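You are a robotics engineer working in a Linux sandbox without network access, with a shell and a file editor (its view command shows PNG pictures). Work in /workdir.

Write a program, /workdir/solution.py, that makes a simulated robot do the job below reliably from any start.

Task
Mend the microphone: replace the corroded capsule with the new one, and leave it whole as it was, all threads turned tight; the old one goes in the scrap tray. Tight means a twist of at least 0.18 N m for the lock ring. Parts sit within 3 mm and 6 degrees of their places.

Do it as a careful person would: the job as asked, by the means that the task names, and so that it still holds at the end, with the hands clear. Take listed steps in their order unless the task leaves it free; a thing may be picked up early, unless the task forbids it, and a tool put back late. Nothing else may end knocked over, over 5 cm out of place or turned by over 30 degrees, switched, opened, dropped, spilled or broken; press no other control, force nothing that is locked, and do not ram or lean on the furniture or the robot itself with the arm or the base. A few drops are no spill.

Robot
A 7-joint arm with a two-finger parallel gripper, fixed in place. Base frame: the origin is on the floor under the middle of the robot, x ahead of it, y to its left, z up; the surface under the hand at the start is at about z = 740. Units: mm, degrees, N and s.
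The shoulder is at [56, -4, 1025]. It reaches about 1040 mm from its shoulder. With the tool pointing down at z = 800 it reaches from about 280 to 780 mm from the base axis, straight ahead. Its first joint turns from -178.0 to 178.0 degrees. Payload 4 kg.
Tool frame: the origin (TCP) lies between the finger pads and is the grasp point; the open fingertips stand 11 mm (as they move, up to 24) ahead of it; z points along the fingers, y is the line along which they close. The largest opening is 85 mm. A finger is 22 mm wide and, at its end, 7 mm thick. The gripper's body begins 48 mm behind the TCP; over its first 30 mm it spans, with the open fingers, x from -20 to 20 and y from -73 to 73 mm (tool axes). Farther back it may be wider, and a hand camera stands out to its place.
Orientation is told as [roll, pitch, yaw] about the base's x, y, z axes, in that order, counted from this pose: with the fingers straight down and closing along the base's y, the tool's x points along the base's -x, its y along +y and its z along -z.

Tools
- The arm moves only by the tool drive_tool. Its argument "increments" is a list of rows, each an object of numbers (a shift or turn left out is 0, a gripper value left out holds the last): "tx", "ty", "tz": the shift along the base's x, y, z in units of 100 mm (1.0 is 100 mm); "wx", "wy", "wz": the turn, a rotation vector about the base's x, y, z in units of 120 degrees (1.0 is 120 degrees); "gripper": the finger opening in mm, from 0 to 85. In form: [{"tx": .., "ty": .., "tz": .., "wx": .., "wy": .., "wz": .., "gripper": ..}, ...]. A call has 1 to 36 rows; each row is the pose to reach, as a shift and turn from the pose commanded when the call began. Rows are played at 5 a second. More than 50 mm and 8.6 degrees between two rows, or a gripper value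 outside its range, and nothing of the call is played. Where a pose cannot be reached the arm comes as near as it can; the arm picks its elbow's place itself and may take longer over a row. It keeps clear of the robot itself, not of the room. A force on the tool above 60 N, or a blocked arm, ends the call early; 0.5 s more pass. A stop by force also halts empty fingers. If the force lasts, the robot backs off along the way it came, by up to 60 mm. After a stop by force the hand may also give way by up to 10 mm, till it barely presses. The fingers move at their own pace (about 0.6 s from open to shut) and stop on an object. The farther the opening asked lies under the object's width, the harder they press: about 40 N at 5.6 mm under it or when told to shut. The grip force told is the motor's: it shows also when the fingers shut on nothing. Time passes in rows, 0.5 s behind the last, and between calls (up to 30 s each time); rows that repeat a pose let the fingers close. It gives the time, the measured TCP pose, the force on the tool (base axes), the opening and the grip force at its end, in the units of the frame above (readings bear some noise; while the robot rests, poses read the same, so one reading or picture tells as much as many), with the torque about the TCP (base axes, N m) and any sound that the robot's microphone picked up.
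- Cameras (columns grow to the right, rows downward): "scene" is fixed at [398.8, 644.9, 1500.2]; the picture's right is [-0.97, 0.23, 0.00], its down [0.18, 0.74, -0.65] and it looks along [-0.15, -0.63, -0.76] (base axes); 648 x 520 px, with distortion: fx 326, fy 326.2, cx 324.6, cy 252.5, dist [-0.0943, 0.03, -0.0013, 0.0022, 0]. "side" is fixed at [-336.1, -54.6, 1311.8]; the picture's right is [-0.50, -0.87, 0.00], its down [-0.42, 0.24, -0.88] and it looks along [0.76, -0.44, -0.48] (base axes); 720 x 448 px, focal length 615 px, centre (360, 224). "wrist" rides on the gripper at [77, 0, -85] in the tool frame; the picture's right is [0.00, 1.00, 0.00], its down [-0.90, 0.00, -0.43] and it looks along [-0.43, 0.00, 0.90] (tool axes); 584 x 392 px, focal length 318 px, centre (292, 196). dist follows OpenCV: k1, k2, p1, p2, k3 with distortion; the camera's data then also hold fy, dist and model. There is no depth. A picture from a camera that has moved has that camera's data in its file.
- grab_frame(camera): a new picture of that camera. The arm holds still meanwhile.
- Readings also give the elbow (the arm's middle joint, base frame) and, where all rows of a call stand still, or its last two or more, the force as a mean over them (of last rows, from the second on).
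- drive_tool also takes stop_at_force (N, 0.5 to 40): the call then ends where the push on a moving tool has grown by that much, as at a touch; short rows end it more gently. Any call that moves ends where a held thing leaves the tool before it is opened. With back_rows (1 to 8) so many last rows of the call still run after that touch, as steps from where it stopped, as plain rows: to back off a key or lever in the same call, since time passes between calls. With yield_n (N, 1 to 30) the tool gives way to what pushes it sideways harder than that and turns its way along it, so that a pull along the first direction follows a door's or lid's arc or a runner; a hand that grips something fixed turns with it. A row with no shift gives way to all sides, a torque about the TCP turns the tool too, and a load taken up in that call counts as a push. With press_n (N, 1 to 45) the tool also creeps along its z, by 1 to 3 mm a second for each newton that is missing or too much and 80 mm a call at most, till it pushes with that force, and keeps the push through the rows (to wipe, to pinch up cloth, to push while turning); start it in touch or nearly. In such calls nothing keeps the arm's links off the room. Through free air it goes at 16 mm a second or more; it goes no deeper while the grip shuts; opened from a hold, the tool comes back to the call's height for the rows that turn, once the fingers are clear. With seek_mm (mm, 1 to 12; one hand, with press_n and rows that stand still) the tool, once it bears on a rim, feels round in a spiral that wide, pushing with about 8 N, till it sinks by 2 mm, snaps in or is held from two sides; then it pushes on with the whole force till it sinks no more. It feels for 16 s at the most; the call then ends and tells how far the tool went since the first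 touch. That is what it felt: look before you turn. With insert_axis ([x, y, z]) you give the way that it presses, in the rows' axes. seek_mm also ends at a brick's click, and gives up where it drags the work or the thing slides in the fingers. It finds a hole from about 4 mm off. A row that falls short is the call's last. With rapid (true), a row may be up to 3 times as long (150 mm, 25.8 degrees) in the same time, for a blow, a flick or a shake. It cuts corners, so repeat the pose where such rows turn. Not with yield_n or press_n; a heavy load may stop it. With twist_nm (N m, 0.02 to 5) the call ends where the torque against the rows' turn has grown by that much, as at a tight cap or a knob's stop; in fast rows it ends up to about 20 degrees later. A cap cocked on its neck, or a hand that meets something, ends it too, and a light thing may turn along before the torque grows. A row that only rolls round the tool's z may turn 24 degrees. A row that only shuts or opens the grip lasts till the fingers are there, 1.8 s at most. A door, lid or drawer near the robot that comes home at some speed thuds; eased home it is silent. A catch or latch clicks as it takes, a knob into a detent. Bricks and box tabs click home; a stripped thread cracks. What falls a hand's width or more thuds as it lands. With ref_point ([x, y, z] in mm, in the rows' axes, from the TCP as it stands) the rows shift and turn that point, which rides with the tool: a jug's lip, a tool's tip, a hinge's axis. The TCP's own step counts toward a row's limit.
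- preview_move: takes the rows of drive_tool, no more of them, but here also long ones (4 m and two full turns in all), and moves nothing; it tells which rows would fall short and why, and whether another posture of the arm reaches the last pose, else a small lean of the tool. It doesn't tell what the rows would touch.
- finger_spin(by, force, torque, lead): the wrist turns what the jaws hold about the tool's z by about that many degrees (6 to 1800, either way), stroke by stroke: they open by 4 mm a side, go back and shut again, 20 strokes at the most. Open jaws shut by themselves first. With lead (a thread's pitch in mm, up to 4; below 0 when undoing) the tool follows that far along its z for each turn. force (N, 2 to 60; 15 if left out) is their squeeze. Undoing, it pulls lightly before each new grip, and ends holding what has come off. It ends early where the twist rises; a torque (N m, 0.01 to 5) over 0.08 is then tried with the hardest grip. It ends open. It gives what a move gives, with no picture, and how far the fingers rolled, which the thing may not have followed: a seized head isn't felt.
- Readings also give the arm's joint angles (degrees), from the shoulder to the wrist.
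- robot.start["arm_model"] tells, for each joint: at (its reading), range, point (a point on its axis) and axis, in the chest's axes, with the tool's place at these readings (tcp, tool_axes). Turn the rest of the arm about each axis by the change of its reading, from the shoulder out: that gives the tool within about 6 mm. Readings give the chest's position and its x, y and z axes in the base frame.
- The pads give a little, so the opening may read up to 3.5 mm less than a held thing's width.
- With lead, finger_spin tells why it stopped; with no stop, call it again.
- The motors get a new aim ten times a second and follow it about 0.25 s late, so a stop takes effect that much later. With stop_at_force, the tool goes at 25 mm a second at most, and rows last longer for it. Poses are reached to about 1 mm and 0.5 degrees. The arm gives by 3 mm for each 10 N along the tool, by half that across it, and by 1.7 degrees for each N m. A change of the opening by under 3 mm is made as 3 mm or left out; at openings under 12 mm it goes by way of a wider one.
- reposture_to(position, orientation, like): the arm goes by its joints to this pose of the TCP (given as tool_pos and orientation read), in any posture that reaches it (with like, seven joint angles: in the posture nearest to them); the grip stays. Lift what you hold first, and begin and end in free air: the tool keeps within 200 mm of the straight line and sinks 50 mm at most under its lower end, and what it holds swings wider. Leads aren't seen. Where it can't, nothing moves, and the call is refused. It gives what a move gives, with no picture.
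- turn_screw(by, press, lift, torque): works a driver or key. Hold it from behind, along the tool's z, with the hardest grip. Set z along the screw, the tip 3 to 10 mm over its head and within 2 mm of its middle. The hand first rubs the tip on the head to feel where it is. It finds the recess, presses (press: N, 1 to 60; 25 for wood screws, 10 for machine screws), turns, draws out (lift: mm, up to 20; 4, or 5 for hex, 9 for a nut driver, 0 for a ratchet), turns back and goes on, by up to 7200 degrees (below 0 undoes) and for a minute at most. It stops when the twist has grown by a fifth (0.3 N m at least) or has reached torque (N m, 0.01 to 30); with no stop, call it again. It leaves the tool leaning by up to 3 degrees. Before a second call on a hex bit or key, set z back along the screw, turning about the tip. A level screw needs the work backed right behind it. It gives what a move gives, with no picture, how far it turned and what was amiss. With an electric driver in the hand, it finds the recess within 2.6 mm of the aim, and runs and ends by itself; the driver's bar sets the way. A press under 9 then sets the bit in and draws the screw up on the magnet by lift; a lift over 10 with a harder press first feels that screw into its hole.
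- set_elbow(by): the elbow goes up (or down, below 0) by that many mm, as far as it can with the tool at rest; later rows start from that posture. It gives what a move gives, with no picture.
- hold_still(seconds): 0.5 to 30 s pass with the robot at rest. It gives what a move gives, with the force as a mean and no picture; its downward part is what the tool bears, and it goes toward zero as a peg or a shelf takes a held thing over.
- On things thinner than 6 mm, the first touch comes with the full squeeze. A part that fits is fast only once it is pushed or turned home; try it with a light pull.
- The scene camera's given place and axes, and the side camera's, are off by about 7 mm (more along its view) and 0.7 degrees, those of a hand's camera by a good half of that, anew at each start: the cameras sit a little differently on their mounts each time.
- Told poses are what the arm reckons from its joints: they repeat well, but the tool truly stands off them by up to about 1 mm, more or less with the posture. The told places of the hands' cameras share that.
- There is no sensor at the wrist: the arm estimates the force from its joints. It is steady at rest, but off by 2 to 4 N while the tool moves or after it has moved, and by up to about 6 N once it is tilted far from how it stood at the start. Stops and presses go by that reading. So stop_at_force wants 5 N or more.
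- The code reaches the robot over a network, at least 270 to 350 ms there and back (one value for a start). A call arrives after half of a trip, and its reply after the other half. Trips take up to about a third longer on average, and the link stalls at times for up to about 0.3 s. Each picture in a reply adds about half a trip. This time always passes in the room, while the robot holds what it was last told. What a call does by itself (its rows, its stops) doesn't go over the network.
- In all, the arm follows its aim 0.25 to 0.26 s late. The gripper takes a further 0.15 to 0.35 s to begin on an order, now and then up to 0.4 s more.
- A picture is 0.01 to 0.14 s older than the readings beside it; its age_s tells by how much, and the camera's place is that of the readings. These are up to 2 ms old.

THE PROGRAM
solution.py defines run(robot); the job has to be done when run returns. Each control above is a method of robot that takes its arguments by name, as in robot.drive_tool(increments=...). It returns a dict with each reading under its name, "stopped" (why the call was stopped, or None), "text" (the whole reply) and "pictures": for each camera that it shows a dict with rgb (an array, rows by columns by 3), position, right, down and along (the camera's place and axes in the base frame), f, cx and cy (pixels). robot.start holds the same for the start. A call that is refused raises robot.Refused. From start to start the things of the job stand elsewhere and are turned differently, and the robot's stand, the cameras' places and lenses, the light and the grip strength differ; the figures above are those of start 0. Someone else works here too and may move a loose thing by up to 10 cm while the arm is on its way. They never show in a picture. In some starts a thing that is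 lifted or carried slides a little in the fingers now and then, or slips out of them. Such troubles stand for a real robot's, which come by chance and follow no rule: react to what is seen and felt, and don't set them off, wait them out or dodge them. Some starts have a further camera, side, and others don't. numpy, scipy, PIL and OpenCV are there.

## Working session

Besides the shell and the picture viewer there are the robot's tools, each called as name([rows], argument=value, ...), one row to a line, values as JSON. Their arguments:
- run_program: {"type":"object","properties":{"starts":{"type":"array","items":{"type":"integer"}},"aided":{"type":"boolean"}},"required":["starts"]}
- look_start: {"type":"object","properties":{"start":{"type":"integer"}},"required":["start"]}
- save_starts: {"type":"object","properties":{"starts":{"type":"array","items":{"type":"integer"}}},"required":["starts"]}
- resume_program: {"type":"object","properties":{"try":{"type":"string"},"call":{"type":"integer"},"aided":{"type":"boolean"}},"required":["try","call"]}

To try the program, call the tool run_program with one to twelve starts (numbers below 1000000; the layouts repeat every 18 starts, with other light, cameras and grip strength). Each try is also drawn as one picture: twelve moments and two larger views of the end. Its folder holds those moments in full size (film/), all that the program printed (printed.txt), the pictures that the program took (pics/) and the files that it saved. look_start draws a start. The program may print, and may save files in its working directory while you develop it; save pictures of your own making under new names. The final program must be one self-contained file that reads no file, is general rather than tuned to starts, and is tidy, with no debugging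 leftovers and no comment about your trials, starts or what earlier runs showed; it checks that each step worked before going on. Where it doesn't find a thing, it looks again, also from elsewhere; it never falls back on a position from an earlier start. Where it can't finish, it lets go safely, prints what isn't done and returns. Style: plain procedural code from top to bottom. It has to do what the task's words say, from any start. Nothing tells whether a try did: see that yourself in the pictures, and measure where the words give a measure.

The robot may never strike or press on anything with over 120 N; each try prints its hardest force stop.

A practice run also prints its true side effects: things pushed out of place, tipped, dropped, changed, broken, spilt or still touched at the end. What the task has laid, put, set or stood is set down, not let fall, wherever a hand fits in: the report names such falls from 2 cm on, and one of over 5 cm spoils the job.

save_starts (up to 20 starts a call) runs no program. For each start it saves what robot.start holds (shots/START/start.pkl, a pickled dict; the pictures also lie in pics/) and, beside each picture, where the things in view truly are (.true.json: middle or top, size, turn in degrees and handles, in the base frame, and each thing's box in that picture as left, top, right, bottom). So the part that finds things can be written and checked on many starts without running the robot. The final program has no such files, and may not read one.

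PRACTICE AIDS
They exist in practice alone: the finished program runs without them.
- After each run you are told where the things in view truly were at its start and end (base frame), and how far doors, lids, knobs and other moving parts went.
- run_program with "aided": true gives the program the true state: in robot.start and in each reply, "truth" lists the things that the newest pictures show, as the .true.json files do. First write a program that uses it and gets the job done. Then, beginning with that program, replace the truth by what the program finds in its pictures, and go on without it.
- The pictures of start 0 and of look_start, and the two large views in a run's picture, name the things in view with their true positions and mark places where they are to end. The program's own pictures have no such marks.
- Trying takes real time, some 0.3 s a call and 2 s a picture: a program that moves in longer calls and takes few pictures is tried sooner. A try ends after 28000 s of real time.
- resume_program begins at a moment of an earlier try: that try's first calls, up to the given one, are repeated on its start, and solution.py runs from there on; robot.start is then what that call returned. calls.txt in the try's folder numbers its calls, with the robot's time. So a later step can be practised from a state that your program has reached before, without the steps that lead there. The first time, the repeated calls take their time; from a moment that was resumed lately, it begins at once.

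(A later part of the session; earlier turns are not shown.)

run_program(starts=[10,12,13,14,15,19,21,25], aided=true)

```text
start 10: the program ran to its end; ended at 955 s after 342 calls; force stops 0; side effects: none; picture: runs/025_start10/film.png
truly, at the start (base frame, mm): studio microphone middle [246.0, -548.0, 783.0], turned -174.0 degrees; foam windshield middle [246.0, -548.0, 862.0], turned -174.0 degrees; capsule middle [165.0, -444.0, 750.0], turned -5.0 degrees; lock ring middle [246.0, -548.0, 820.0], turned -174.0 degrees; scrap tray top [425.0, -535.0, 744.0], turned 0.0 degrees; label middle [-25.0, -586.0, 815.0], turned 180.0 degrees; safety tape middle [-40.0, -407.0, 748.0], turned 176.0 degrees; master tape middle [-40.0, -315.0, 748.0], turned -177.0 degrees; drive middle [-40.0, -497.0, 748.0], turned -178.0 degrees; capsule holder middle [120.0, -525.0, 749.0], turned -180.0 degrees; mailer left inner wall middle [-162.0, -374.0, 741.0], turned to 0.0 degrees (shut 90.0, open 0.0); label feeder middle [-25.0, -626.0, 777.0], turned 180.0 degrees; mailer left wall top middle [-199.0, -374.0, 741.0], turned to 0.0 degrees (shut 90.0, open 0.0)
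truly, at the end (base frame, mm): studio microphone middle [244.0, -546.0, 783.0], turned -177.0 degrees; foam windshield middle [245.0, -547.0, 862.0], turned -172.0 degrees; capsule middle [244.0, -546.0, 841.0], turned -177.0 degrees; lock ring middle [244.0, -546.0, 820.0], turned -24.0 degrees; corroded capsule middle [452.0, -534.0, 754.0], turned -89.0 degrees; scrap tray top [425.0, -535.0, 744.0], turned 0.0 degrees; leaflet middle [269.0, -732.0, 873.0], turned 180.0 degrees; capsule holder middle [120.0, -526.0, 749.0], turned 180.0 degrees; scrap tray middle [425.0, -535.0, 751.0], turned -180.0 degrees; label middle [-25.0, -586.0, 815.0], turned 180.0 degrees; screening can middle [510.0, -560.0, 769.0], turned -180.0 degrees; label feeder middle [-25.0, -626.0, 777.0], turned 180.0 degrees; pointer knob middle [510.0, -490.0, 748.0], turned -180.0 degrees; fuse cap middle [510.0, -425.0, 753.0], turned 180.0 degrees; drive middle [-40.0, -497.0, 748.0], turned -178.0 degrees; safety tape middle [-40.0, -407.0, 748.0], turned 176.0 degrees
truly, parts that move: mailer left inner wall turns from 90 (shut) to 0 (open) degrees: 0 at the start, 0 to 0 on the way, 0 at the end; mailer left wall top turns from 90 (shut) to 0 (open) degrees: 0 at the start, 0 to 0 on the way, 0 at the end; mailer left outer wall turns from 90 (shut) to 0 (open) degrees: -0 at the start, -0 to -0 on the way, -0 at the end; mailer left back ear turns from 90 (shut) to 0 (open) degrees: 0 at the start, 0 to 0 on the way, 0 at the end
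the new capsule slipped out of the fingers
the ring slipped out of the fingers
the microphone is mended
calls 340 pics 78 sim 954.4 real 761

start 12: the program ran to its end; ended at 460 s after 166 calls; force stops 0; side effects: mc worn is still touched; picture: runs/025_start12/film.png
truly, at the start (base frame, mm): studio microphone middle [125.0, -526.0, 783.0], turned 177.0 degrees; foam windshield middle [125.0, -526.0, 862.0], turned 177.0 degrees; capsule middle [78.0, -668.0, 750.0], turned -119.0 degrees; lock ring middle [125.0, -526.0, 820.0], turned 177.0 degrees; scrap tray top [275.0, -635.0, 744.0], turned 0.0 degrees; terminal nut middle [360.0, -400.0, 748.0], turned 180.0 degrees; terminal nut middle [360.0, -460.0, 748.0], turned 180.0 degrees; lamp lens middle [430.0, -460.0, 749.0], turned 180.0 degrees
truly, at the end (base frame, mm): studio microphone middle [124.0, -525.0, 783.0], turned 177.0 degrees; mesh basket middle [264.0, -497.0, 770.0], turned -164.0 degrees; foam windshield middle [123.0, -658.0, 768.0], turned 176.0 degrees; capsule middle [-32.0, -626.0, 773.0], turned -101.0 degrees; lock ring middle [-69.0, -510.0, 748.0], turned -3.0 degrees; corroded capsule middle [125.0, -526.0, 866.0], turned -4.0 degrees; scrap tray top [275.0, -635.0, 744.0], turned 0.0 degrees; capsule holder middle [-30.0, -625.0, 749.0], turned 180.0 degrees; scrap tray middle [275.0, -635.0, 751.0], turned 180.0 degrees; fuse cap middle [360.0, -525.0, 753.0], turned 180.0 degrees; pointer knob middle [360.0, -590.0, 748.0], turned -180.0 degrees; terminal nut middle [360.0, -460.0, 748.0], turned 180.0 degrees; screening can middle [360.0, -660.0, 769.0], turned -180.0 degrees; terminal nut middle [360.0, -400.0, 748.0], turned 180.0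 degrees; leaflet middle [133.0, -845.0, 873.0], turned 178.0 degrees; pointer knob middle [430.0, -525.0, 748.0], turned -180.0 degrees
truly, parts that move: mailer left inner wall turns from 90 (shut) to 0 (open) degrees: 0 at the start, 0 to 0 on the way, 0 at the end; mailer left wall top turns from 90 (shut) to 0 (open) degrees: 0 at the start, 0 to 0 on the way, 0 at the end; mailer left back ear turns from 90 (shut) to 0 (open) degrees: 0 at the start, 0 to 0 on the way, 0 at the end; mailer left outer wall turns from 90 (shut) to 0 (open) degrees: -0 at the start, -0 to -0 on the way, -0 at the end
the foam slipped out of the fingers
the ring slipped out of the fingers
the basket slipped out of the fingers
 "numpy/random/_bounded_integers.pyx", line 1334, in numpy.random._bounded_integers._rand_int64
ValueError: low >= high

calls 163 pics 36 sim 460.2 real 353

start 13: the program ran to its end; ended at 517 s after 192 calls; force stops 0; side effects: mc worn is still touched; picture: runs/025_start13/film.png
truly, at the start (base frame, mm): studio microphone middle [438.0, -289.0, 783.0], turned -142.0 degrees; foam windshield middle [438.0, -289.0, 862.0], turned -142.0 degrees; capsule middle [359.0, -468.0, 750.0], turned -109.0 degrees; lock ring middle [438.0, -289.0, 820.0], turned -142.0 degrees; scrap tray top [573.0, -184.0, 744.0], turned 45.0 degrees; label middle [290.0, -538.0, 815.0], turned -135.0 degrees; safety tape middle [153.0, -422.0, 748.0], turned -139.0 degrees; drive middle [217.0, -486.0, 748.0], turned -133.0 degrees; capsule holder middle [350.0, -393.0, 749.0], turned -135.0 degrees; master tape middle [88.0, -357.0, 748.0], turned -132.0 degrees; label feeder middle [319.0, -566.0, 777.0], turned -135.0 degrees; mailer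 left inner wall middle [43.0, -485.0, 741.0], turned to 0.0 degrees (shut 90.0, open 0.0); mailer left wall top middle [17.0, -511.0, 741.0], turned to 0.0 degrees (shut 90.0, open 0.0); mailer left outer wall middle [-10.0, -538.0, 741.0], turned to -0.0 degrees (shut 90.0, open 0.0); mailer left back ear middle [42.0, -609.0, 741.0], turned to 0.0 degrees (shut 90.0, open 0.0); mailer left lid wing middle [100.0, -676.0, 741.0], turned to 0.0 degrees (shut 90.0, open 0.0)
truly, at the end (base frame, mm): studio microphone middle [436.0, -288.0, 783.0], turned -144.0 degrees; mesh basket middle [317.0, -222.0, 770.0], turned -158.0 degrees; foam windshield middle [417.0, -161.0, 768.0], turned -129.0 degrees; capsule middle [352.0, -392.0, 773.0], turned -92.0 degrees; lock ring middle [308.0, -315.0, 748.0], turned 104.0 degrees; corroded capsule middle [438.0, -289.0, 867.0], turned 36.0 degrees; scrap tray top [573.0, -184.0, 744.0], turned 45.0 degrees; capsule holder middle [350.0, -393.0, 749.0], turned -135.0 degrees; scrap tray middle [573.0, -184.0, 751.0], turned -135.0 degrees; leaflet middle [616.0, -447.0, 873.0], turned -135.0 degrees; screening can middle [651.0, -142.0, 769.0], turned -135.0 degrees; pointer knob middle [601.0, -92.0, 748.0], turned -135.0 degrees; label middle [290.0, -538.0, 815.0], turned -135.0 degrees; fuse cap middle [555.0, -46.0, 753.0], turned -135.0 degrees; label feeder middle [319.0, -566.0, 777.0], turned -135.0 degrees; drive middle [217.0, -486.0, 748.0], turned -133.0 degrees
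truly, parts that move: mailer left inner wall turns from 90 (shut) to 0 (open) degrees: 0 at the start, 0 to 0 on the way, 0 at the end; mailer left wall top turns from 90 (shut) to 0 (open) degrees: 0 at the start, 0 to 0 on the way, 0 at the end; mailer left outer wall turns from 90 (shut) to 0 (open) degrees: -0 at the start, -0 to -0 on the way, -0 at the end; mailer left back ear turns from 90 (shut) to 0 (open) degrees: 0 at the start, 0 to 0 on the way, 0 at the end; mailer left lid wing turns from 90 (shut) to 0 (open) degrees: 0 at the start, 0 to 0 on the way, 0 at the end
the foam slipped out of the fingers
the ring slipped out of the fingers
the basket slipped out of the fingers
 "numpy/random/_bounded_integers.pyx", line 1334, in numpy.random._bounded_integers._rand_int64
ValueError: low >= high

calls 189 pics 40 sim 516.4 real 385

start 14: the program ran to its end; ended at 236 s after 110 calls; force stops 0; side effects: none; picture: runs/025_start14/film.png
truly, at the start (base frame, mm): studio microphone middle [175.0, -571.0, 783.0], turned -163.0 degrees; foam windshield middle [175.0, -571.0, 862.0], turned -163.0 degrees; capsule middle [183.0, -447.0, 750.0], turned 112.0 degrees; lock ring middle [175.0, -571.0, 820.0], turned -163.0 degrees; scrap tray top [325.0, -585.0, 744.0], turned 0.0 degrees; master tape middle [-140.0, -365.0, 748.0], turned -177.0 degrees; safety tape middle [-140.0, -457.0, 748.0], turned 176.0 degrees; mailer left inner wall middle [-262.0, -424.0, 741.0], turned to 0.0 degrees (shut 90.0, open 0.0); drive middle [-140.0, -547.0, 748.0], turned -178.0 degrees; label middle [-125.0, -636.0, 815.0], turned 180.0 degrees; mailer left wall top middle [-299.0, -424.0, 741.0], turned to 0.0 degrees (shut 90.0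, open 0.0); mailer left outer wall middle [-337.0, -424.0, 741.0], turned to -0.0 degrees (shut 90.0, open 0.0); mailer left front ear middle [-351.0, -336.0, 741.0], turned to -0.0 degrees (shut 90.0, open 0.0); capsule holder middle [20.0, -575.0, 749.0], turned -180.0 degrees; mailer left back ear middle [-351.0, -511.0, 741.0], turned to 0.0 degrees (shut 90.0, open 0.0); label feeder middle [-125.0, -676.0, 777.0], turned 180.0 degrees
truly, at the end (base frame, mm): studio microphone middle [175.0, -571.0, 783.0], turned -163.0 degrees; foam windshield middle [175.0, -571.0, 863.0], turned -165.0 degrees; capsule middle [20.0, -576.0, 773.0], turned -62.0 degrees; lock ring middle [175.0, -571.0, 820.0], turned -163.0 degrees; scrap tray top [325.0, -585.0, 744.0], turned 0.0 degrees; terminal nut middle [410.0, -350.0, 748.0], turned 180.0 degrees; terminal nut middle [410.0, -410.0, 748.0], turned 180.0 degrees; fuse cap middle [410.0, -475.0, 753.0], turned 180.0 degrees; lamp lens middle [480.0, -410.0, 749.0], turned 180.0 degrees; pointer knob middle [410.0, -540.0, 748.0], turned -180.0 degrees; pointer knob middle [480.0, -475.0, 748.0], turned -180.0 degrees
truly, parts that move: mailer left inner wall turns from 90 (shut) to 0 (open) degrees: 0 at the start, 0 to 0 on the way, 0 at the end; mailer left wall top turns from 90 (shut) to 0 (open) degrees: 0 at the start, 0 to 0 on the way, 0 at the end; mailer left outer wall turns from 90 (shut) to 0 (open) degrees: -0 at the start, -0 to -0 on the way, -0 at the end; mailer left front ear turns from 90 (shut) to 0 (open) degrees: -0 at the start, -0 to -0 on the way, -0 at the end; mailer left back ear turns from 90 (shut) to 0 (open) degrees: 0 at the start, 0 to 0 on the way, 0 at the end
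the foam slipped out of the fingers
not done: the foam was not found; not on the microphone: new capsule, foam
calls 109 pics 39 sim 235.7 real 135

start 15: the program ran to its end; ended at 429 s after 143 calls; force stops 0; side effects: none; picture: runs/025_start15/film.png
truly, at the start (base frame, mm): studio microphone middle [214.0, -605.0, 783.0], turned -170.0 degrees; foam windshield middle [214.0, -605.0, 862.0], turned -170.0 degrees; capsule middle [191.0, -444.0, 750.0], turned 71.0 degrees; lock ring middle [214.0, -605.0, 820.0], turned -170.0 degrees; scrap tray top [375.0, -585.0, 744.0], turned 0.0 degrees; terminal nut middle [460.0, -350.0, 748.0], turned 180.0 degrees; terminal nut middle [460.0, -410.0, 748.0], turned 180.0 degrees
truly, at the end (base frame, mm): studio microphone middle [214.0, -605.0, 783.0], turned -170.0 degrees; mesh basket middle [214.0, -605.0, 850.0], turned -171.0 degrees; foam windshield middle [264.0, -487.0, 768.0], turned -166.0 degrees; capsule middle [69.0, -577.0, 773.0], turned -49.0 degrees; lock ring middle [214.0, -605.0, 823.0], turned 7.0 degrees; scrap tray top [375.0, -585.0, 744.0], turned 0.0 degrees; leaflet middle [220.0, -791.0, 873.0], turned 180.0 degrees; capsule holder middle [70.0, -575.0, 749.0], turned 180.0 degrees; scrap tray middle [375.0, -585.0, 751.0], turned 180.0 degrees; screening can middle [460.0, -610.0, 769.0], turned -180.0 degrees; label middle [-75.0, -636.0, 815.0], turned 180.0 degrees; pointer knob middle [460.0, -540.0, 748.0], turned -180.0 degrees; fuse cap middle [460.0, -475.0, 753.0], turned 180.0 degrees; label feeder middle [-75.0, -676.0, 777.0], turned 180.0 degrees; screening can middle [530.0, -610.0, 769.0], turned -180.0 degrees; drive middle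 [-90.0, -547.0, 748.0], turned -178.0 degrees
truly, parts that move: mailer left inner wall turns from 90 (shut) to 0 (open) degrees: 0 at the start, 0 to 0 on the way, 0 at the end; mailer left wall top turns from 90 (shut) to 0 (open) degrees: 0 at the start, 0 to 0 on the way, 0 at the end; mailer left outer wall turns from 90 (shut) to 0 (open) degrees: -0 at the start, -0 to -0 on the way, -0 at the end
the foam slipped out of the fingers
not done: the ring does not come off; not on the microphone: new capsule, foam
calls 141 pics 30 sim 429.1 real 332

start 19: the program ran to its end; ended at 543 s after 198 calls; force stops 0; side effects: mc worn is still touched; picture: runs/025_start19/film.png
truly, at the start (base frame, mm): studio microphone middle [385.0, -309.0, 783.0], turned -139.0 degrees; foam windshield middle [385.0, -309.0, 862.0], turned -139.0 degrees; capsule middle [275.0, -491.0, 750.0], turned -58.0 degrees; lock ring middle [385.0, -309.0, 820.0], turned -139.0 degrees; scrap tray top [573.0, -255.0, 744.0], turned 45.0 degrees; scrap tray middle [573.0, -255.0, 751.0], turned -135.0 degrees; screening can middle [651.0, -212.0, 769.0], turned -135.0 degrees; fuse cap middle [555.0, -117.0, 753.0], turned -135.0 degrees; pointer knob middle [601.0, -163.0, 748.0], turned -135.0 degrees; terminal nut middle [509.0, -71.0, 748.0], turned -135.0 degrees; leaflet middle [622.0, -493.0, 873.0], turned -133.0 degrees; screening can middle [700.0, -163.0, 769.0], turned -135.0 degrees; pointer knob middle [651.0, -113.0, 748.0], turned -135.0 degrees; terminal nut middle [467.0, -28.0, 748.0], turned -135.0 degrees; pointer knob middle [605.0, -67.0, 748.0], turned -135.0 degrees; lamp lens middle [559.0, -21.0, 749.0], turned -135.0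 degrees
truly, at the end (base frame, mm): studio microphone middle [385.0, -309.0, 783.0], turned -139.0 degrees; mesh basket middle [458.0, -412.0, 770.0], turned -145.0 degrees; foam windshield middle [278.0, -392.0, 768.0], turned -163.0 degrees; capsule middle [326.0, -476.0, 773.0], turned -70.0 degrees; lock ring middle [438.0, -193.0, 748.0], turned 6.0 degrees; corroded capsule middle [386.0, -310.0, 867.0], turned 41.0 degrees; scrap tray top [573.0, -255.0, 744.0], turned 45.0 degrees; capsule holder middle [327.0, -475.0, 749.0], turned -157.0 degrees; scrap tray middle [573.0, -255.0, 751.0], turned -135.0 degrees; fuse cap middle [555.0, -117.0, 753.0], turned -135.0 degrees; pointer knob middle [601.0, -163.0, 748.0], turned -135.0 degrees; leaflet middle [622.0, -493.0, 873.0], turned -133.0 degrees; terminal nut middle [509.0, -71.0, 748.0], turned -135.0 degrees; screening can middle [651.0, -212.0, 769.0], turned -135.0 degrees; label middle [290.0, -608.0, 815.0], turned -135.0 degrees; terminal nut middle [467.0, -28.0, 748.0], turned -135.0 degrees
truly, parts that move: mailer left inner wall turns from 90 (shut) to 0 (open) degrees: 0 at the start, 0 to 0 on the way, 0 at the end; mailer left wall top turns from 90 (shut) to 0 (open) degrees: 0 at the start, 0 to 0 on the way, 0 at the end; mailer left back ear turns from 90 (shut) to 0 (open) degrees: 0 at the start, 0 to 0 on the way, 0 at the end; mailer left outer wall turns from 90 (shut) to 0 (open) degrees: -0 at the start, -0 to -0 on the way, -0 at the end; mailer left lid wing turns from 90 (shut) to 0 (open) degrees: 0 at the start, 0 to 0 on the way, 0 at the end
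the new capsule slipped out of the fingers
the foam slipped out of the fingers
the basket slipped out of the fingers
 "numpy/random/_bounded_integers.pyx", line 1334, in numpy.random._bounded_integers._rand_int64
ValueError: low >= high

calls 195 pics 41 sim 543.1 real 407

start 21: the program ran to its end; ended at 282 s after 125 calls; force stops 0; side effects: none; picture: runs/025_start21/film.png
truly, at the start (base frame, mm): studio microphone middle [193.0, -520.0, 783.0], turned -178.0 degrees; foam windshield middle [193.0, -520.0, 862.0], turned -178.0 degrees; capsule middle [48.0, -685.0, 753.0], turned 13.0 degrees; lock ring middle [193.0, -520.0, 820.0], turned -178.0 degrees; scrap tray top [375.0, -635.0, 744.0], turned 0.0 degrees; terminal nut middle [460.0, -400.0, 748.0], turned 180.0 degrees; terminal nut middle [460.0, -460.0, 748.0], turned 180.0 degrees; lamp lens middle [530.0, -460.0, 749.0], turned 180.0 degrees; fuse cap middle [460.0, -525.0, 753.0], turned 180.0 degrees; pointer knob middle [530.0, -525.0, 748.0], turned -180.0 degrees; pointer knob middle [460.0, -590.0, 748.0], turned -180.0 degrees; pointer knob middle [530.0, -590.0, 748.0], turned -180.0 degrees
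truly, at the end (base frame, mm): studio microphone middle [193.0, -520.0, 783.0], turned -178.0 degrees; foam windshield middle [193.0, -520.0, 862.0], turned -178.0 degrees; capsule middle [169.0, -642.0, 755.0], turned -5.0 degrees; lock ring middle [193.0, -520.0, 820.0], turned -178.0 degrees; scrap tray top [375.0, -635.0, 744.0], turned 0.0 degrees; master tape middle [-90.0, -415.0, 748.0], turned -177.0 degrees; safety tape middle [-90.0, -507.0, 748.0], turned 176.0 degrees; label middle [-75.0, -686.0, 815.0], turned 180.0 degrees; capsule holder middle [56.0, -627.0, 749.0], turned -155.0 degrees; drive middle [-90.0, -597.0, 748.0], turned -178.0 degrees
truly, parts that move: mailer left inner wall turns from 90 (shut) to 0 (open) degrees: 0 at the start, 0 to 0 on the way, 0 at the end; mailer left wall top turns from 90 (shut) to 0 (open) degrees: 0 at the start, 0 to 0 on the way, 0 at the end; mailer left outer wall turns from 90 (shut) to 0 (open) degrees: -0 at the start, -0 to -0 on the way, -0 at the end; mailer left lid wing turns from 90 (shut) to 0 (open) degrees: 0 at the start, 0 to 0 on the way, 0 at the end; mailer left back ear turns from 90 (shut) to 0 (open) degrees: 0 at the start, 0 to 0 on the way, 0 at the end; mailer left front ear turns from 90 (shut) to 0 (open) degrees: -0 at the start, -0 to -0 on the way, -0 at the end
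the new capsule slipped out of the fingers
the new capsule slipped out of the fingers
not done: the new capsule was not found; not on the microphone: new capsule
calls 124 pics 44 sim 281.4 real 165

start 25: the program ran to its end; ended at 516 s after 169 calls; force stops 0; side effects: mc worn is still touched; picture: runs/025_start25/film.png
truly, at the start (base frame, mm): studio microphone middle [517.0, -248.0, 783.0], turned -145.0 degrees; foam windshield middle [517.0, -248.0, 862.0], turned -145.0 degrees; capsule middle [361.0, -395.0, 750.0], turned -48.0 degrees; lock ring middle [517.0, -248.0, 820.0], turned -145.0 degrees; scrap tray top [679.0, -148.0, 744.0], turned 45.0 degrees; label middle [396.0, -502.0, 815.0], turned -135.0 degrees; safety tape middle [260.0, -387.0, 748.0], turned -139.0 degrees; drive middle [323.0, -450.0, 748.0], turned -133.0 degrees; master tape middle [194.0, -322.0, 748.0], turned -132.0 degrees; mailer left inner wall middle [150.0, -449.0, 741.0], turned to 0.0 degrees (shut 90.0, open 0.0); mailer left wall top middle [123.0, -476.0, 741.0], turned to 0.0 degrees (shut 90.0, open 0.0); label feeder middle [425.0, -531.0, 777.0], turned -135.0 degrees; mailer left outer wall middle [97.0, -502.0, 741.0], turned to -0.0 degrees (shut 90.0, open 0.0); capsule holder middle [456.0, -357.0, 749.0], turned -135.0 degrees; mailer left back ear middle [148.0, -574.0, 741.0], turned to 0.0 degrees (shut 90.0, open 0.0); mailer left front ear middle [25.0, -451.0, 741.0], turned to -0.0 degrees (shut 90.0, open 0.0)
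truly, at the end (base frame, mm): studio microphone middle [518.0, -249.0, 783.0], turned -105.0 degrees; mesh basket middle [444.0, -145.0, 770.0], turned -97.0 degrees; foam windshield middle [384.0, -246.0, 768.0], turned -158.0 degrees; capsule middle [457.0, -355.0, 773.0], turned 110.0 degrees; lock ring middle [523.0, -105.0, 748.0], turned -130.0 degrees; corroded capsule middle [518.0, -249.0, 867.0], turned 76.0 degrees; scrap tray top [679.0, -148.0, 744.0], turned 45.0 degrees; capsule holder middle [456.0, -357.0, 749.0], turned -135.0 degrees; scrap tray middle [679.0, -148.0, 751.0], turned -135.0 degrees; leaflet middle [770.0, -337.0, 873.0], turned -133.0 degrees; label middle [396.0, -502.0, 815.0], turned -135.0 degrees; screening can middle [757.0, -106.0, 769.0], turned -135.0 degrees; pointer knob middle [707.0, -57.0, 748.0], turned -135.0 degrees; fuse cap middle [661.0, -11.0, 753.0], turned -135.0 degrees; drive middle [323.0, -450.0, 748.0], turned -133.0 degrees; label feeder middle [425.0, -531.0, 777.0], turned -135.0 degrees
truly, parts that move: mailer left inner wall turns from 90 (shut) to 0 (open) degrees: 0 at the start, 0 to 0 on the way, 0 at the end; mailer left wall top turns from 90 (shut) to 0 (open) degrees: 0 at the start, 0 to 0 on the way, 0 at the end; mailer left outer wall turns from 90 (shut) to 0 (open) degrees: -0 at the start, -0 to -0 on the way, -0 at the end; mailer left back ear turns from 90 (shut) to 0 (open) degrees: 0 at the start, 0 to 0 on the way, 0 at the end; mailer left front ear turns from 90 (shut) to 0 (open) degrees: -0 at the start, -0 to -0 on the way, -0 at the end; mailer left lid wing turns from 90 (shut) to 0 (open) degrees: 0 at the start, 0 to 0 on the way, 0 at the end
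the ring slipped out of the fingers
 "numpy/random/_bounded_integers.pyx", line 1334, in numpy.random._bounded_integers._rand_int64
ValueError: low >= high

calls 168 pics 33 sim 515.6 real 395
```

```bash
cd /workdir && wc -l src/*.py dev/*.py && cat mk.sh lg.sh
```

```text
   220 src/a_base.py
   145 src/b_see.py
   172 src/c_find.py
   159 src/d_move.py
   599 src/e_job.py
    26 dev/c1.py
     1 dev/drop.py
    16 dev/e1.py
    23 dev/e2.py
    13 dev/e3.py
    24 dev/e4.py
    17 dev/e5.py
    13 dev/e6.py
    18 dev/e7.py
    22 dev/e8.py
    17 dev/e9.py
     5 dev/ed.py
    24 dev/hand.py
   124 dev/hooks.py
    56 dev/lib0.py
    20 dev/mont.py
    11 dev/resume.py
    10 dev/sv.py
    16 dev/t1.py
    22 dev/t10.py
    31 dev/t11.py
    13 dev/t12.py
    11 dev/t13.py
    17 dev/t14.py
    17 dev/t15.py
    19 dev/t16.py
    24 dev/t2.py
    11 dev/t20.py
     8 dev/t21.py
    12 dev/t22.py
    28 dev/t23.py
    27 dev/t24.py
    14 dev/t25.py
    15 dev/t26.py
     8 dev/t27.py
    20 dev/t3.py
    19 dev/t4.py
    48 dev/t5.py
    29 dev/t6.py
    13 dev/t7.py
    10 dev/t8.py
    16 dev/t9.py
    17 dev/tools.py
    41 dev/tools2.py
   113 dev/vis0.py
     6 dev/x1.py
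    22 dev/x2.py
    13 dev/x3.py
  2395 total
#!/bin/bash
# mk.sh [dev|final] [extra]
cd /workdir; cat src/*.py > solution.py
if [ "$1" != final ]; then cat dev/hooks.py >> solution.py; fi
if [ -n "$2" ]; then cat $2 >> solution.py; fi
python -m py_compile solution.py && rm -rf __pycache__
#!/bin/bash
# lg.sh run from to [width]  (line numbers of log.txt)
grep -n "" $(ls -d runs/$1* | head -1)/log.txt | sed -n "${2:-1},${3:-999}p" | grep -v "^[0-9]*: *fit (v.*q 0.[6-9]" | grep -v '^[0-9]*: *\(File "\|[~^]\+$\|try: \|> locate\|< stand_up False\|> stand_up\)' | sed "s/stopped in row [0-9]*: the force.*/STOP/; s/; the commanded pose.*//; s/drive_tool //; s/^\([0-9]*\): */\1: /; s/ \[\] / /; s/{'stop_at_force': /{s/; s/  */ /g; s/\[ /[/g" | cut -c1-${4:-200}
```

```bash
cd /workdir && ls src && cat src/a*.py src/b*.py
```

```text
a_base.py
b_see.py
c_find.py
d_move.py
e_job.py
"""Mend the microphone: swap its corroded capsule for the new one and close it up again.

Everything is found with the wrist camera, by fitting outlines of simple solids to the edges in
its pictures. A pose is a pair (position, rotation matrix); lengths are mm, angles degrees.
"""
import cv2
import numpy as np
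from scipy import ndimage
from scipy.optimize import least_squares
from scipy.spatial.transform import Rotation

TABLE = 740.0
CRUISE = 945.0          # tool height at which held parts pass over the microphone
CELL, CELLS = 2.5, 400  # the map of the bench
THREAD = 600            # a ring that is tight after a smaller turn has jammed on its thread
UP = np.array([0.0, 0.0, 1.0])

state = {}   # the robot and its last reading, what the hand holds, the lens correction, the map
places = {}  # the things that stand on the bench, each with its last seen pose or None
fitted = []  # the parts that are on the microphone, the outermost last
fallen = set()  # the parts that were dropped or missed, and may rest in any way


class Slipped(Exception):
    """The held thing has left the fingers."""


# ---------------------------------------------------------------- geometry

def rot(axis, degrees):
    return Rotation.from_euler(axis, degrees, degrees=True).as_matrix()


def turn_by(vector):
    return Rotation.from_rotvec(vector, degrees=True).as_matrix()


def turn_of(matrix):
    return Rotation.from_matrix(matrix).as_rotvec(degrees=True)


def wrap(degrees):
    return (degrees + 180) % 360 - 180


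def heading(vector):
    return np.degrees(np.arctan2(vector[1], vector[0]))


def toward(azimuth):
    return rot('z', azimuth)[:, 0]


def at_height(point, z):
    return np.array([point[0], point[1], z])


def upright(point, yaw=0.0):
    return np.array(point, float), rot('z', yaw)


def placed(points, pose):
    return points @ pose[1].T + pose[0]


def compose(outer, inner):
    return placed(inner[0], outer), outer[1] @ inner[1]


def inverse(pose):
    return -pose[0] @ pose[1], pose[1].T


def raised(pose, by):
    return pose[0] + by * UP, pose[1]


def nudged(pose, step):
    """Shift a pose, turn it about the outer axes, and turn it about its own."""
    return pose[0] + step[:3], turn_by(step[3:6]) @ pose[1] @ turn_by(step[6:9])


def distance(pose, other):
    return np.linalg.norm(pose[0] - other[0])


def hand(azimuth, lean=0.0):
    """Fingers down and camera toward the azimuth; a lean swings the fingers to the camera's side."""
    return rot('z', azimuth) @ np.diag([1.0, -1.0, -1.0]) @ rot('y', lean)


# ---------------------------------------------------------------- shapes

def lathe(*circles):
    angles = np.linspace(0, 2 * np.pi, 48, endpoint=False)
    return np.vstack([np.c_[r * np.cos(angles), r * np.sin(angles), np.full(48, z)] for r, z in circles])


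def box(xs, ys, zs):
    return np.array([(x, y, z) for x in xs for y in ys for z in zs], float)


def lifted(model, by):
    return [(points + by * UP, tone) for points, tone in model]


# A model is a list of convex parts, each with the colour change expected across its outline.
# ANY accepts every change; a part with None only hides others. Flat parts are marks on an end.
ANY, DARK = (0, 0, 0), (-0.4, -0.4, -0.4)
RED, YELLOW, BLUE, WOOD, BLACK = (1, -0.5, -0.5), (0.5, 0.5, -1), (-1, 0, 0.7), (1, 0, -0.7), (0.3, 0, -1)
MAT_HALVES = (188, 205)
MAT = [(box((-1, 1), (-1, 1), (0,)) * (*MAT_HALVES, 0), BLUE)]
STAND = [(lathe((64.8, 0), (64.8, 10.3)), BLACK), (lathe((25, 10), (25, 80)), None)]
FOAM = [(lathe((28.6, -26), (28.6, 15.6), (17.5, 31)), RED), (lathe((21, -26)), ANY)]
RING = [(lathe((28.3, -8), (28.3, 8)), DARK), (lathe((21.3, 8)), ANY), (lathe((25, -8)), ANY),
        (lathe((21.3, -0.1)), ANY)]
BASKET = [(lathe((24.3, -30), (24.3, -28.5)), ANY), (lathe((20.5, -28), (20.5, 23.5), (17.8, 30)), ANY),
          (lathe((19.5, -30)), DARK)]
CAPSULE = [(lathe((16.1, -5.9), (16.1, 5.9))[:, [0, 2, 1]], ANY), (lathe((11.7, -24), (11.7, -17.5)), DARK)]
SOCKET = [(lathe((1.9, 85)) + [x, 0, 0], DARK) for x in (-5, 5)]
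HOLDER = [(box((-30, 30), (-30, 30), (0, 18)), None), (box((-30, 30), (-30, 30), (18,)), WOOD),
          (lathe((8, 18)), DARK)]
TRAY = [(box((-55, 55), (-45, 45), (0, 22)), None), (box((-55, 55), (-45, 45), (22,)), YELLOW)]

# For each thing: its model, its colour, and the outer and inner radius and the height of that colour.
THINGS = {
    'microphone': (STAND, (60, 56, 53), 62, 0, 10),
    'foam': (FOAM, (185, 78, 60), 27, 0, 40),
    'ring': (RING, (58, 55, 55), 33, 24, 9),
    'basket': (BASKET, (160, 152, 140), 21, 0, 40),
    'holder': (HOLDER, (180, 132, 88), 30, 0, 18),
    'tray': (TRAY, (205, 162, 59), 48, 0, 12),
    'new capsule': (CAPSULE, (130, 92, 22), 15, 0, 13),
    'old capsule': (CAPSULE, (85, 90, 68), 15, 0, 13),
}

# For each part: the height of its middle on the microphone, how far above that it is clear of what it
# fits over, how far above its middle it is gripped, its width there and across, and the opening asked.
SEAT = {'old capsule': 110, 'new capsule': 110, 'basket': 110, 'ring': 80, 'foam': 120}
ENTRY = {'old capsule': 10, 'new capsule': 10, 'basket': 47, 'ring': 68, 'foam': 46}
GRIP = {'old capsule': 10, 'new capsule': 10, 'basket': 16, 'ring': 16, 'foam': 6}
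WIDTH = {'old capsule': 12, 'new capsule': 12, 'basket': 41, 'ring': 57, 'foam': 57}
ACROSS = {'old capsule': 33, 'new capsule': 33, 'basket': 41, 'ring': 57, 'foam': 57}
SQUEEZE = {'old capsule': 0, 'new capsule': 0, 'basket': 34, 'ring': 0, 'foam': 48}

# The tilt of a part's axis and the height of its middle when it stands, lies, or stands on its head.
# A capsule stands in the holder only.
RESTS = {
    'old capsule': ((0, 42), (100, 9)),
    'new capsule': ((0, 42), (100, 9)),
    'basket': ((0, 30), (94, 22.2), (180, 30)),
    'ring': ((0, 8), (90, 28.3), (180, 8)),
    'foam': ((0, 26), (90, 28.6), (180, 31)),
}
STANDS, LIES, ON_ITS_HEAD = range(3)

# Ways to take a lying capsule from above: across its disc, across its foot, or lengthwise. For each the
# turn of the hand, its shift from the disc's middle, with x toward the pins, and the width that it meets.
STEEP_GRIPS = [(turn, along * toward(turn), 33) for turn, along in
               ((0, 0), (0, -6), (0, 6), (15, 0), (-15, 0), (15, -6), (-15, -6), (30, -6), (-30, -6))]
STEEP_GRIPS += [(0, (26, 0, 0), 24), (90, (8.6, 0, 0), 50)]

# How far a fit may go: three shifts, three turns about outer axes, three about the thing's own.
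SLIDING = (8, 8, 0, 0, 0, 0, 0, 0, 0)
TURNING = (6, 6, 0, 0, 0, 10, 0, 0, 0)
LYING = (4, 4, 0, 0, 0, 10, 2, 0, 0)
ASKEW = (5, 5, 6, 10, 10, 6, 0, 0, 0)


def shown_when_fitted(name):
    return {'basket': BASKET[1:2], 'foam': FOAM[:1], 'ring': RING[:2]}.get(name, CAPSULE)


def model_of(name):
    """A thing's model, with what it carries just now."""
    if name != 'microphone':
        return THINGS[name][0]
    if not fitted:
        return STAND + SOCKET
    top = 'basket' if fitted[-1] == 'ring' else fitted[-1]
    collar = [(lathe((29, 72), (29, 88)), None)] if 'ring' in fitted else []
    return STAND + collar + lifted(shown_when_fitted(top), SEAT[top])


def rest_of(pose):
    return STANDS if pose[1][2, 2] > 0.7 else LIES if pose[1][2, 2] > -0.7 else ON_ITS_HEAD


def resting(name, rest, spot, yaw):
    tilt, height = RESTS[name][rest]
    return at_height(spot, TABLE + height), rot('xz', (tilt, yaw))


def slack_of(name, pose):
    if rest_of(pose) == LIES or 'capsule' in name:
        return LYING
    keyed = name in ('holder', 'tray') or name == 'microphone' and 'basket' not in fitted
    return TURNING if keyed else SLIDING


def fingertip(gap):
    """How far the fingertips stand ahead of the grasp point."""
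    return np.interp(gap, [12, 33, 42, 58, 72, 85], [23.8, 23, 22, 19.1, 15.7, 11])


def finger_parts(gap):
    tip, half = fingertip(gap), gap / 2
    finger = np.vstack([box((-11, 11), (half, half + 7), (tip,)), box((-12, 12), (half, half + 13), (tip - 40,))])
    link = np.vstack([box((-14, 14), (half + 3, half + 20), (tip - 38,)), box((-20, 20), (12, 58 + gap / 5.3), (-48, -62))])
    return [finger, link, finger * [1, -1, 1], link * [1, -1, 1]]


def hand_points(gap):
    """Points all over the fingers, the knuckles, the camera and the wrist, in the tool's frame."""
    parts = finger_parts(gap) + [box((-20, 20), (-70, 70), (-60, -95)), box((60, 102), (-18, 18), (-76, -115)),
                                 box((30, 87), (-48, 48), (-136, -175))]
    shares = np.linspace(0, 1, 8)[:, None, None, None]
    points = [(part[:, None] + shares * (part - part[:, None])).reshape(-1, 3) for part in parts]
    points += [lathe((48, z))[::3] for z in range(-78, -370, -18)]
    return np.unique(np.vstack(points).round(), axis=0)


# ---------------------------------------------------------------- pictures

def project(view, points, lens=None):
    lens = state['lens'] if lens is None else lens
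    local = ((points - view['position']) @ view['axes'] - lens[:3]) @ turn_by(lens[3:])
    return local[..., :2] / np.maximum(local[..., 2:], 1.0) * view['f'] + view['centre']


def sample(image, pixels):
    pixels = np.clip(pixels, -10, 5000).astype(np.float32)
    return cv2.remap(image, pixels[..., 0], pixels[..., 1], cv2.INTER_LINEAR, borderMode=cv2.BORDER_REPLICATE)


def disc(radius):
    return cv2.getStructuringElement(cv2.MORPH_ELLIPSE, (2 * radius + 1, 2 * radius + 1))


def silhouette(view, parts, pose, margin):
    mask = np.zeros(view['image'].shape[:2], np.uint8)
    for points in parts:
        pixels = np.clip(project(view, placed(points, pose)), -5000, 5000)
        cv2.fillConvexPoly(mask, cv2.convexHull(pixels.round().astype(np.int32)), 1)
    return cv2.dilate(mask, disc(margin))


def make_view(picture, tool, gap):
    view = {'image': cv2.GaussianBlur(picture['rgb'].astype(np.float32), (0, 0), 0.7), 'tool': tool,
            'position': np.array(picture['position']), 'f': picture['f'],
            'axes': np.c_[picture['right'], picture['down'], picture['along']],
            'centre': np.array([picture['cx'], picture['cy']]) - 0.5}
    hidden = silhouette(view, finger_parts(gap), tool, 4)
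    hidden[:4] = hidden[-4:] = hidden[:, :4] = hidden[:, -4:] = 1
    view['fingers'] = hidden.astype(np.float32)
    if state['held']:
        hidden |= silhouette(view, [points for points, _ in model_of(state['held'])], compose(tool, state['hold']), 10)
    view['hidden'] = hidden.astype(np.float32)
    return view


def look():
    picture = state['robot'].grab_frame(camera='wrist')['pictures']['wrist']
    return make_view(picture, tool_pose(), state['reading']['finger_gap'])


def outline(view, model, pose):
    """Visible points on the model's outline: in its own frame, as pixels, their normals, their tones."""
    hulls = []
    for k, (points, tone) in enumerate(model):
        world = placed(points, pose)
        sight, flat = view['position'] - world.mean(0), not np.ptp(points[:, 2])
        if flat and np.copysign(1, points[0, 2]) * sight @ pose[1][:, 2] < 0.12 * np.linalg.norm(sight):
            continue
        pixels = project(view, world)
        order = cv2.convexHull(pixels.astype(np.float32), returnPoints=False)[:, 0]
        depth = -k if flat else np.linalg.norm(sight)
        sides = np.roll(pixels[order], -1, 0) - pixels[order]
        lengths = np.linalg.norm(sides, axis=1) + 1e-9
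        hulls.append((depth, points[order], pixels[order], sides[:, ::-1] * [1, -1] / lengths[:, None], lengths, tone))
    found = [np.zeros((0, 10))]
    for depth, points, _, normals, lengths, tone in hulls:
        if tone is None:
            continue
        ends = np.cumsum(lengths)
        way = np.linspace(0, ends[-1], int(np.clip(ends[-1] / 4, 16, 160)), endpoint=False) + 0.5
        k = np.minimum(np.searchsorted(ends, way), len(ends) - 1)
        spots = points[k] + (1 - (ends[k] - way) / lengths[k])[:, None] * (np.roll(points, -1, 0) - points)[k]
        pixels = project(view, placed(spots, pose))
        visible = sample(view['hidden'], pixels[None])[0] == 0
        for other_depth, _, corners, outward, _, _ in hulls:
            if other_depth < depth:
                visible &= (pixels @ outward.T - (corners * outward).sum(1)).max(1) > 2
        found.append(np.c_[spots, pixels, normals[k], np.tile(tone, (len(k), 1))][visible])
    return np.split(np.vstack(found), [3, 5, 7], axis=1)


def edge_strength(change, tones):
    return np.where(tones.any(-1), (change * tones).sum(-1), 0.6 * np.linalg.norm(change, axis=-1))


def edges(view, pixels, normals, tones, reach):
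    """For each outline point the offset to the best edge within reach, and a weight from 0 to 1."""
    steps = np.arange(-reach - 1.5, reach + 1.6, 0.5)
    line = pixels[:, None] + steps[:, None] * normals[:, None]
    sideways = normals[:, None, ::-1] * [1, -1]
    colours = sum(sample(view['image'], line + k * sideways) for k in (-1.3, 0, 1.3)) / 3
    strength = edge_strength(colours[:, :-4] - colours[:, 4:], tones[:, None])
    steps = steps[2:-2]
    peaks = (strength[:, 1:-1] >= strength[:, :-2]) & (strength[:, 1:-1] >= strength[:, 2:])
    k = np.argmax(peaks * strength[:, 1:-1] * np.exp(-0.7 * (steps[1:-1] / reach) ** 2), 1) + 1
    before, best, after = (strength[np.arange(len(k)), k + d] for d in (-1, 0, 1))
    offsets = steps[k] + 0.5 * np.clip((after - before) / np.maximum(2 * (2 * best - before - after), 1e-6), -1, 1)
    return offsets, np.clip(best / 12 - 0.2, 0, 1) * (best >= before) * (best >= after)


def match(views, model, pose, reach):
    matches = []
    for view in views:
        spots, pixels, normals, tones = outline(view, model, pose)
        if len(spots):
            matches.append((view, spots, pixels, normals) + edges(view, pixels, normals, tones, reach))
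    return matches


def agreement(views, model, pose, tolerance=1.5):
    """The share of the model's outline that lies on edges."""
    scores = [weights * np.exp(-(offsets / tolerance) ** 2) for *_, offsets, weights in match(views, model, pose, 2 * tolerance)]
    return sum(s.sum() for s in scores) / (sum(len(s) for s in scores) + 5)


def best_shift(views, model, pose, reach):
    """Slide a pose over the bench to where its outline meets the most edges; give a score and that pose."""
    steps = np.arange(-reach, reach + 1, 2.5)
    shifts = box(steps, steps, (0,))
    total, count = np.zeros(len(shifts)), 5
    for view in views:
        spots, _, normals, tones = outline(view, model, pose)
        if len(spots):
            pixels = project(view, placed(spots, pose) + shifts[:, None])
            change = sample(view['image'], pixels - 1.7 * normals) - sample(view['image'], pixels + 1.7 * normals)
            total += np.clip(edge_strength(change, tones) / 25, 0, 1).sum(1)
            count += len(spots)
    return total.max() / count, (pose[0] + shifts[total.argmax()], pose[1])


def fit(views, model, pose, slack, reaches=(6, 4, 2.5, 2.5), lens_slack=(0,) * 6):
    """Move the pose, and the lens if it has slack, until the outline lies on the edges."""
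    scale, lens = np.r_[slack, lens_slack], state['lens']
    free = (np.eye(15) * scale)[scale > 0]
    x = np.zeros(len(free))

    def misses(x):
        step = x @ free
        trial = nudged(pose, step)
        return np.concatenate([x] + [
            weights * (((project(view, placed(spots, trial), lens + step[9:]) - pixels) * normals).sum(1) - offsets)
            for view, spots, pixels, normals, offsets, weights in matches])

    for reach in reaches:
        matches = match(views, model, nudged(pose, x @ free), reach)
        x = least_squares(misses, x, loss='cauchy', f_scale=reach / 4, max_nfev=12).x
        state['lens'] = lens + (x @ free)[9:]
    pose = nudged(pose, x @ free)
    return pose, agreement(views, model, pose)
```

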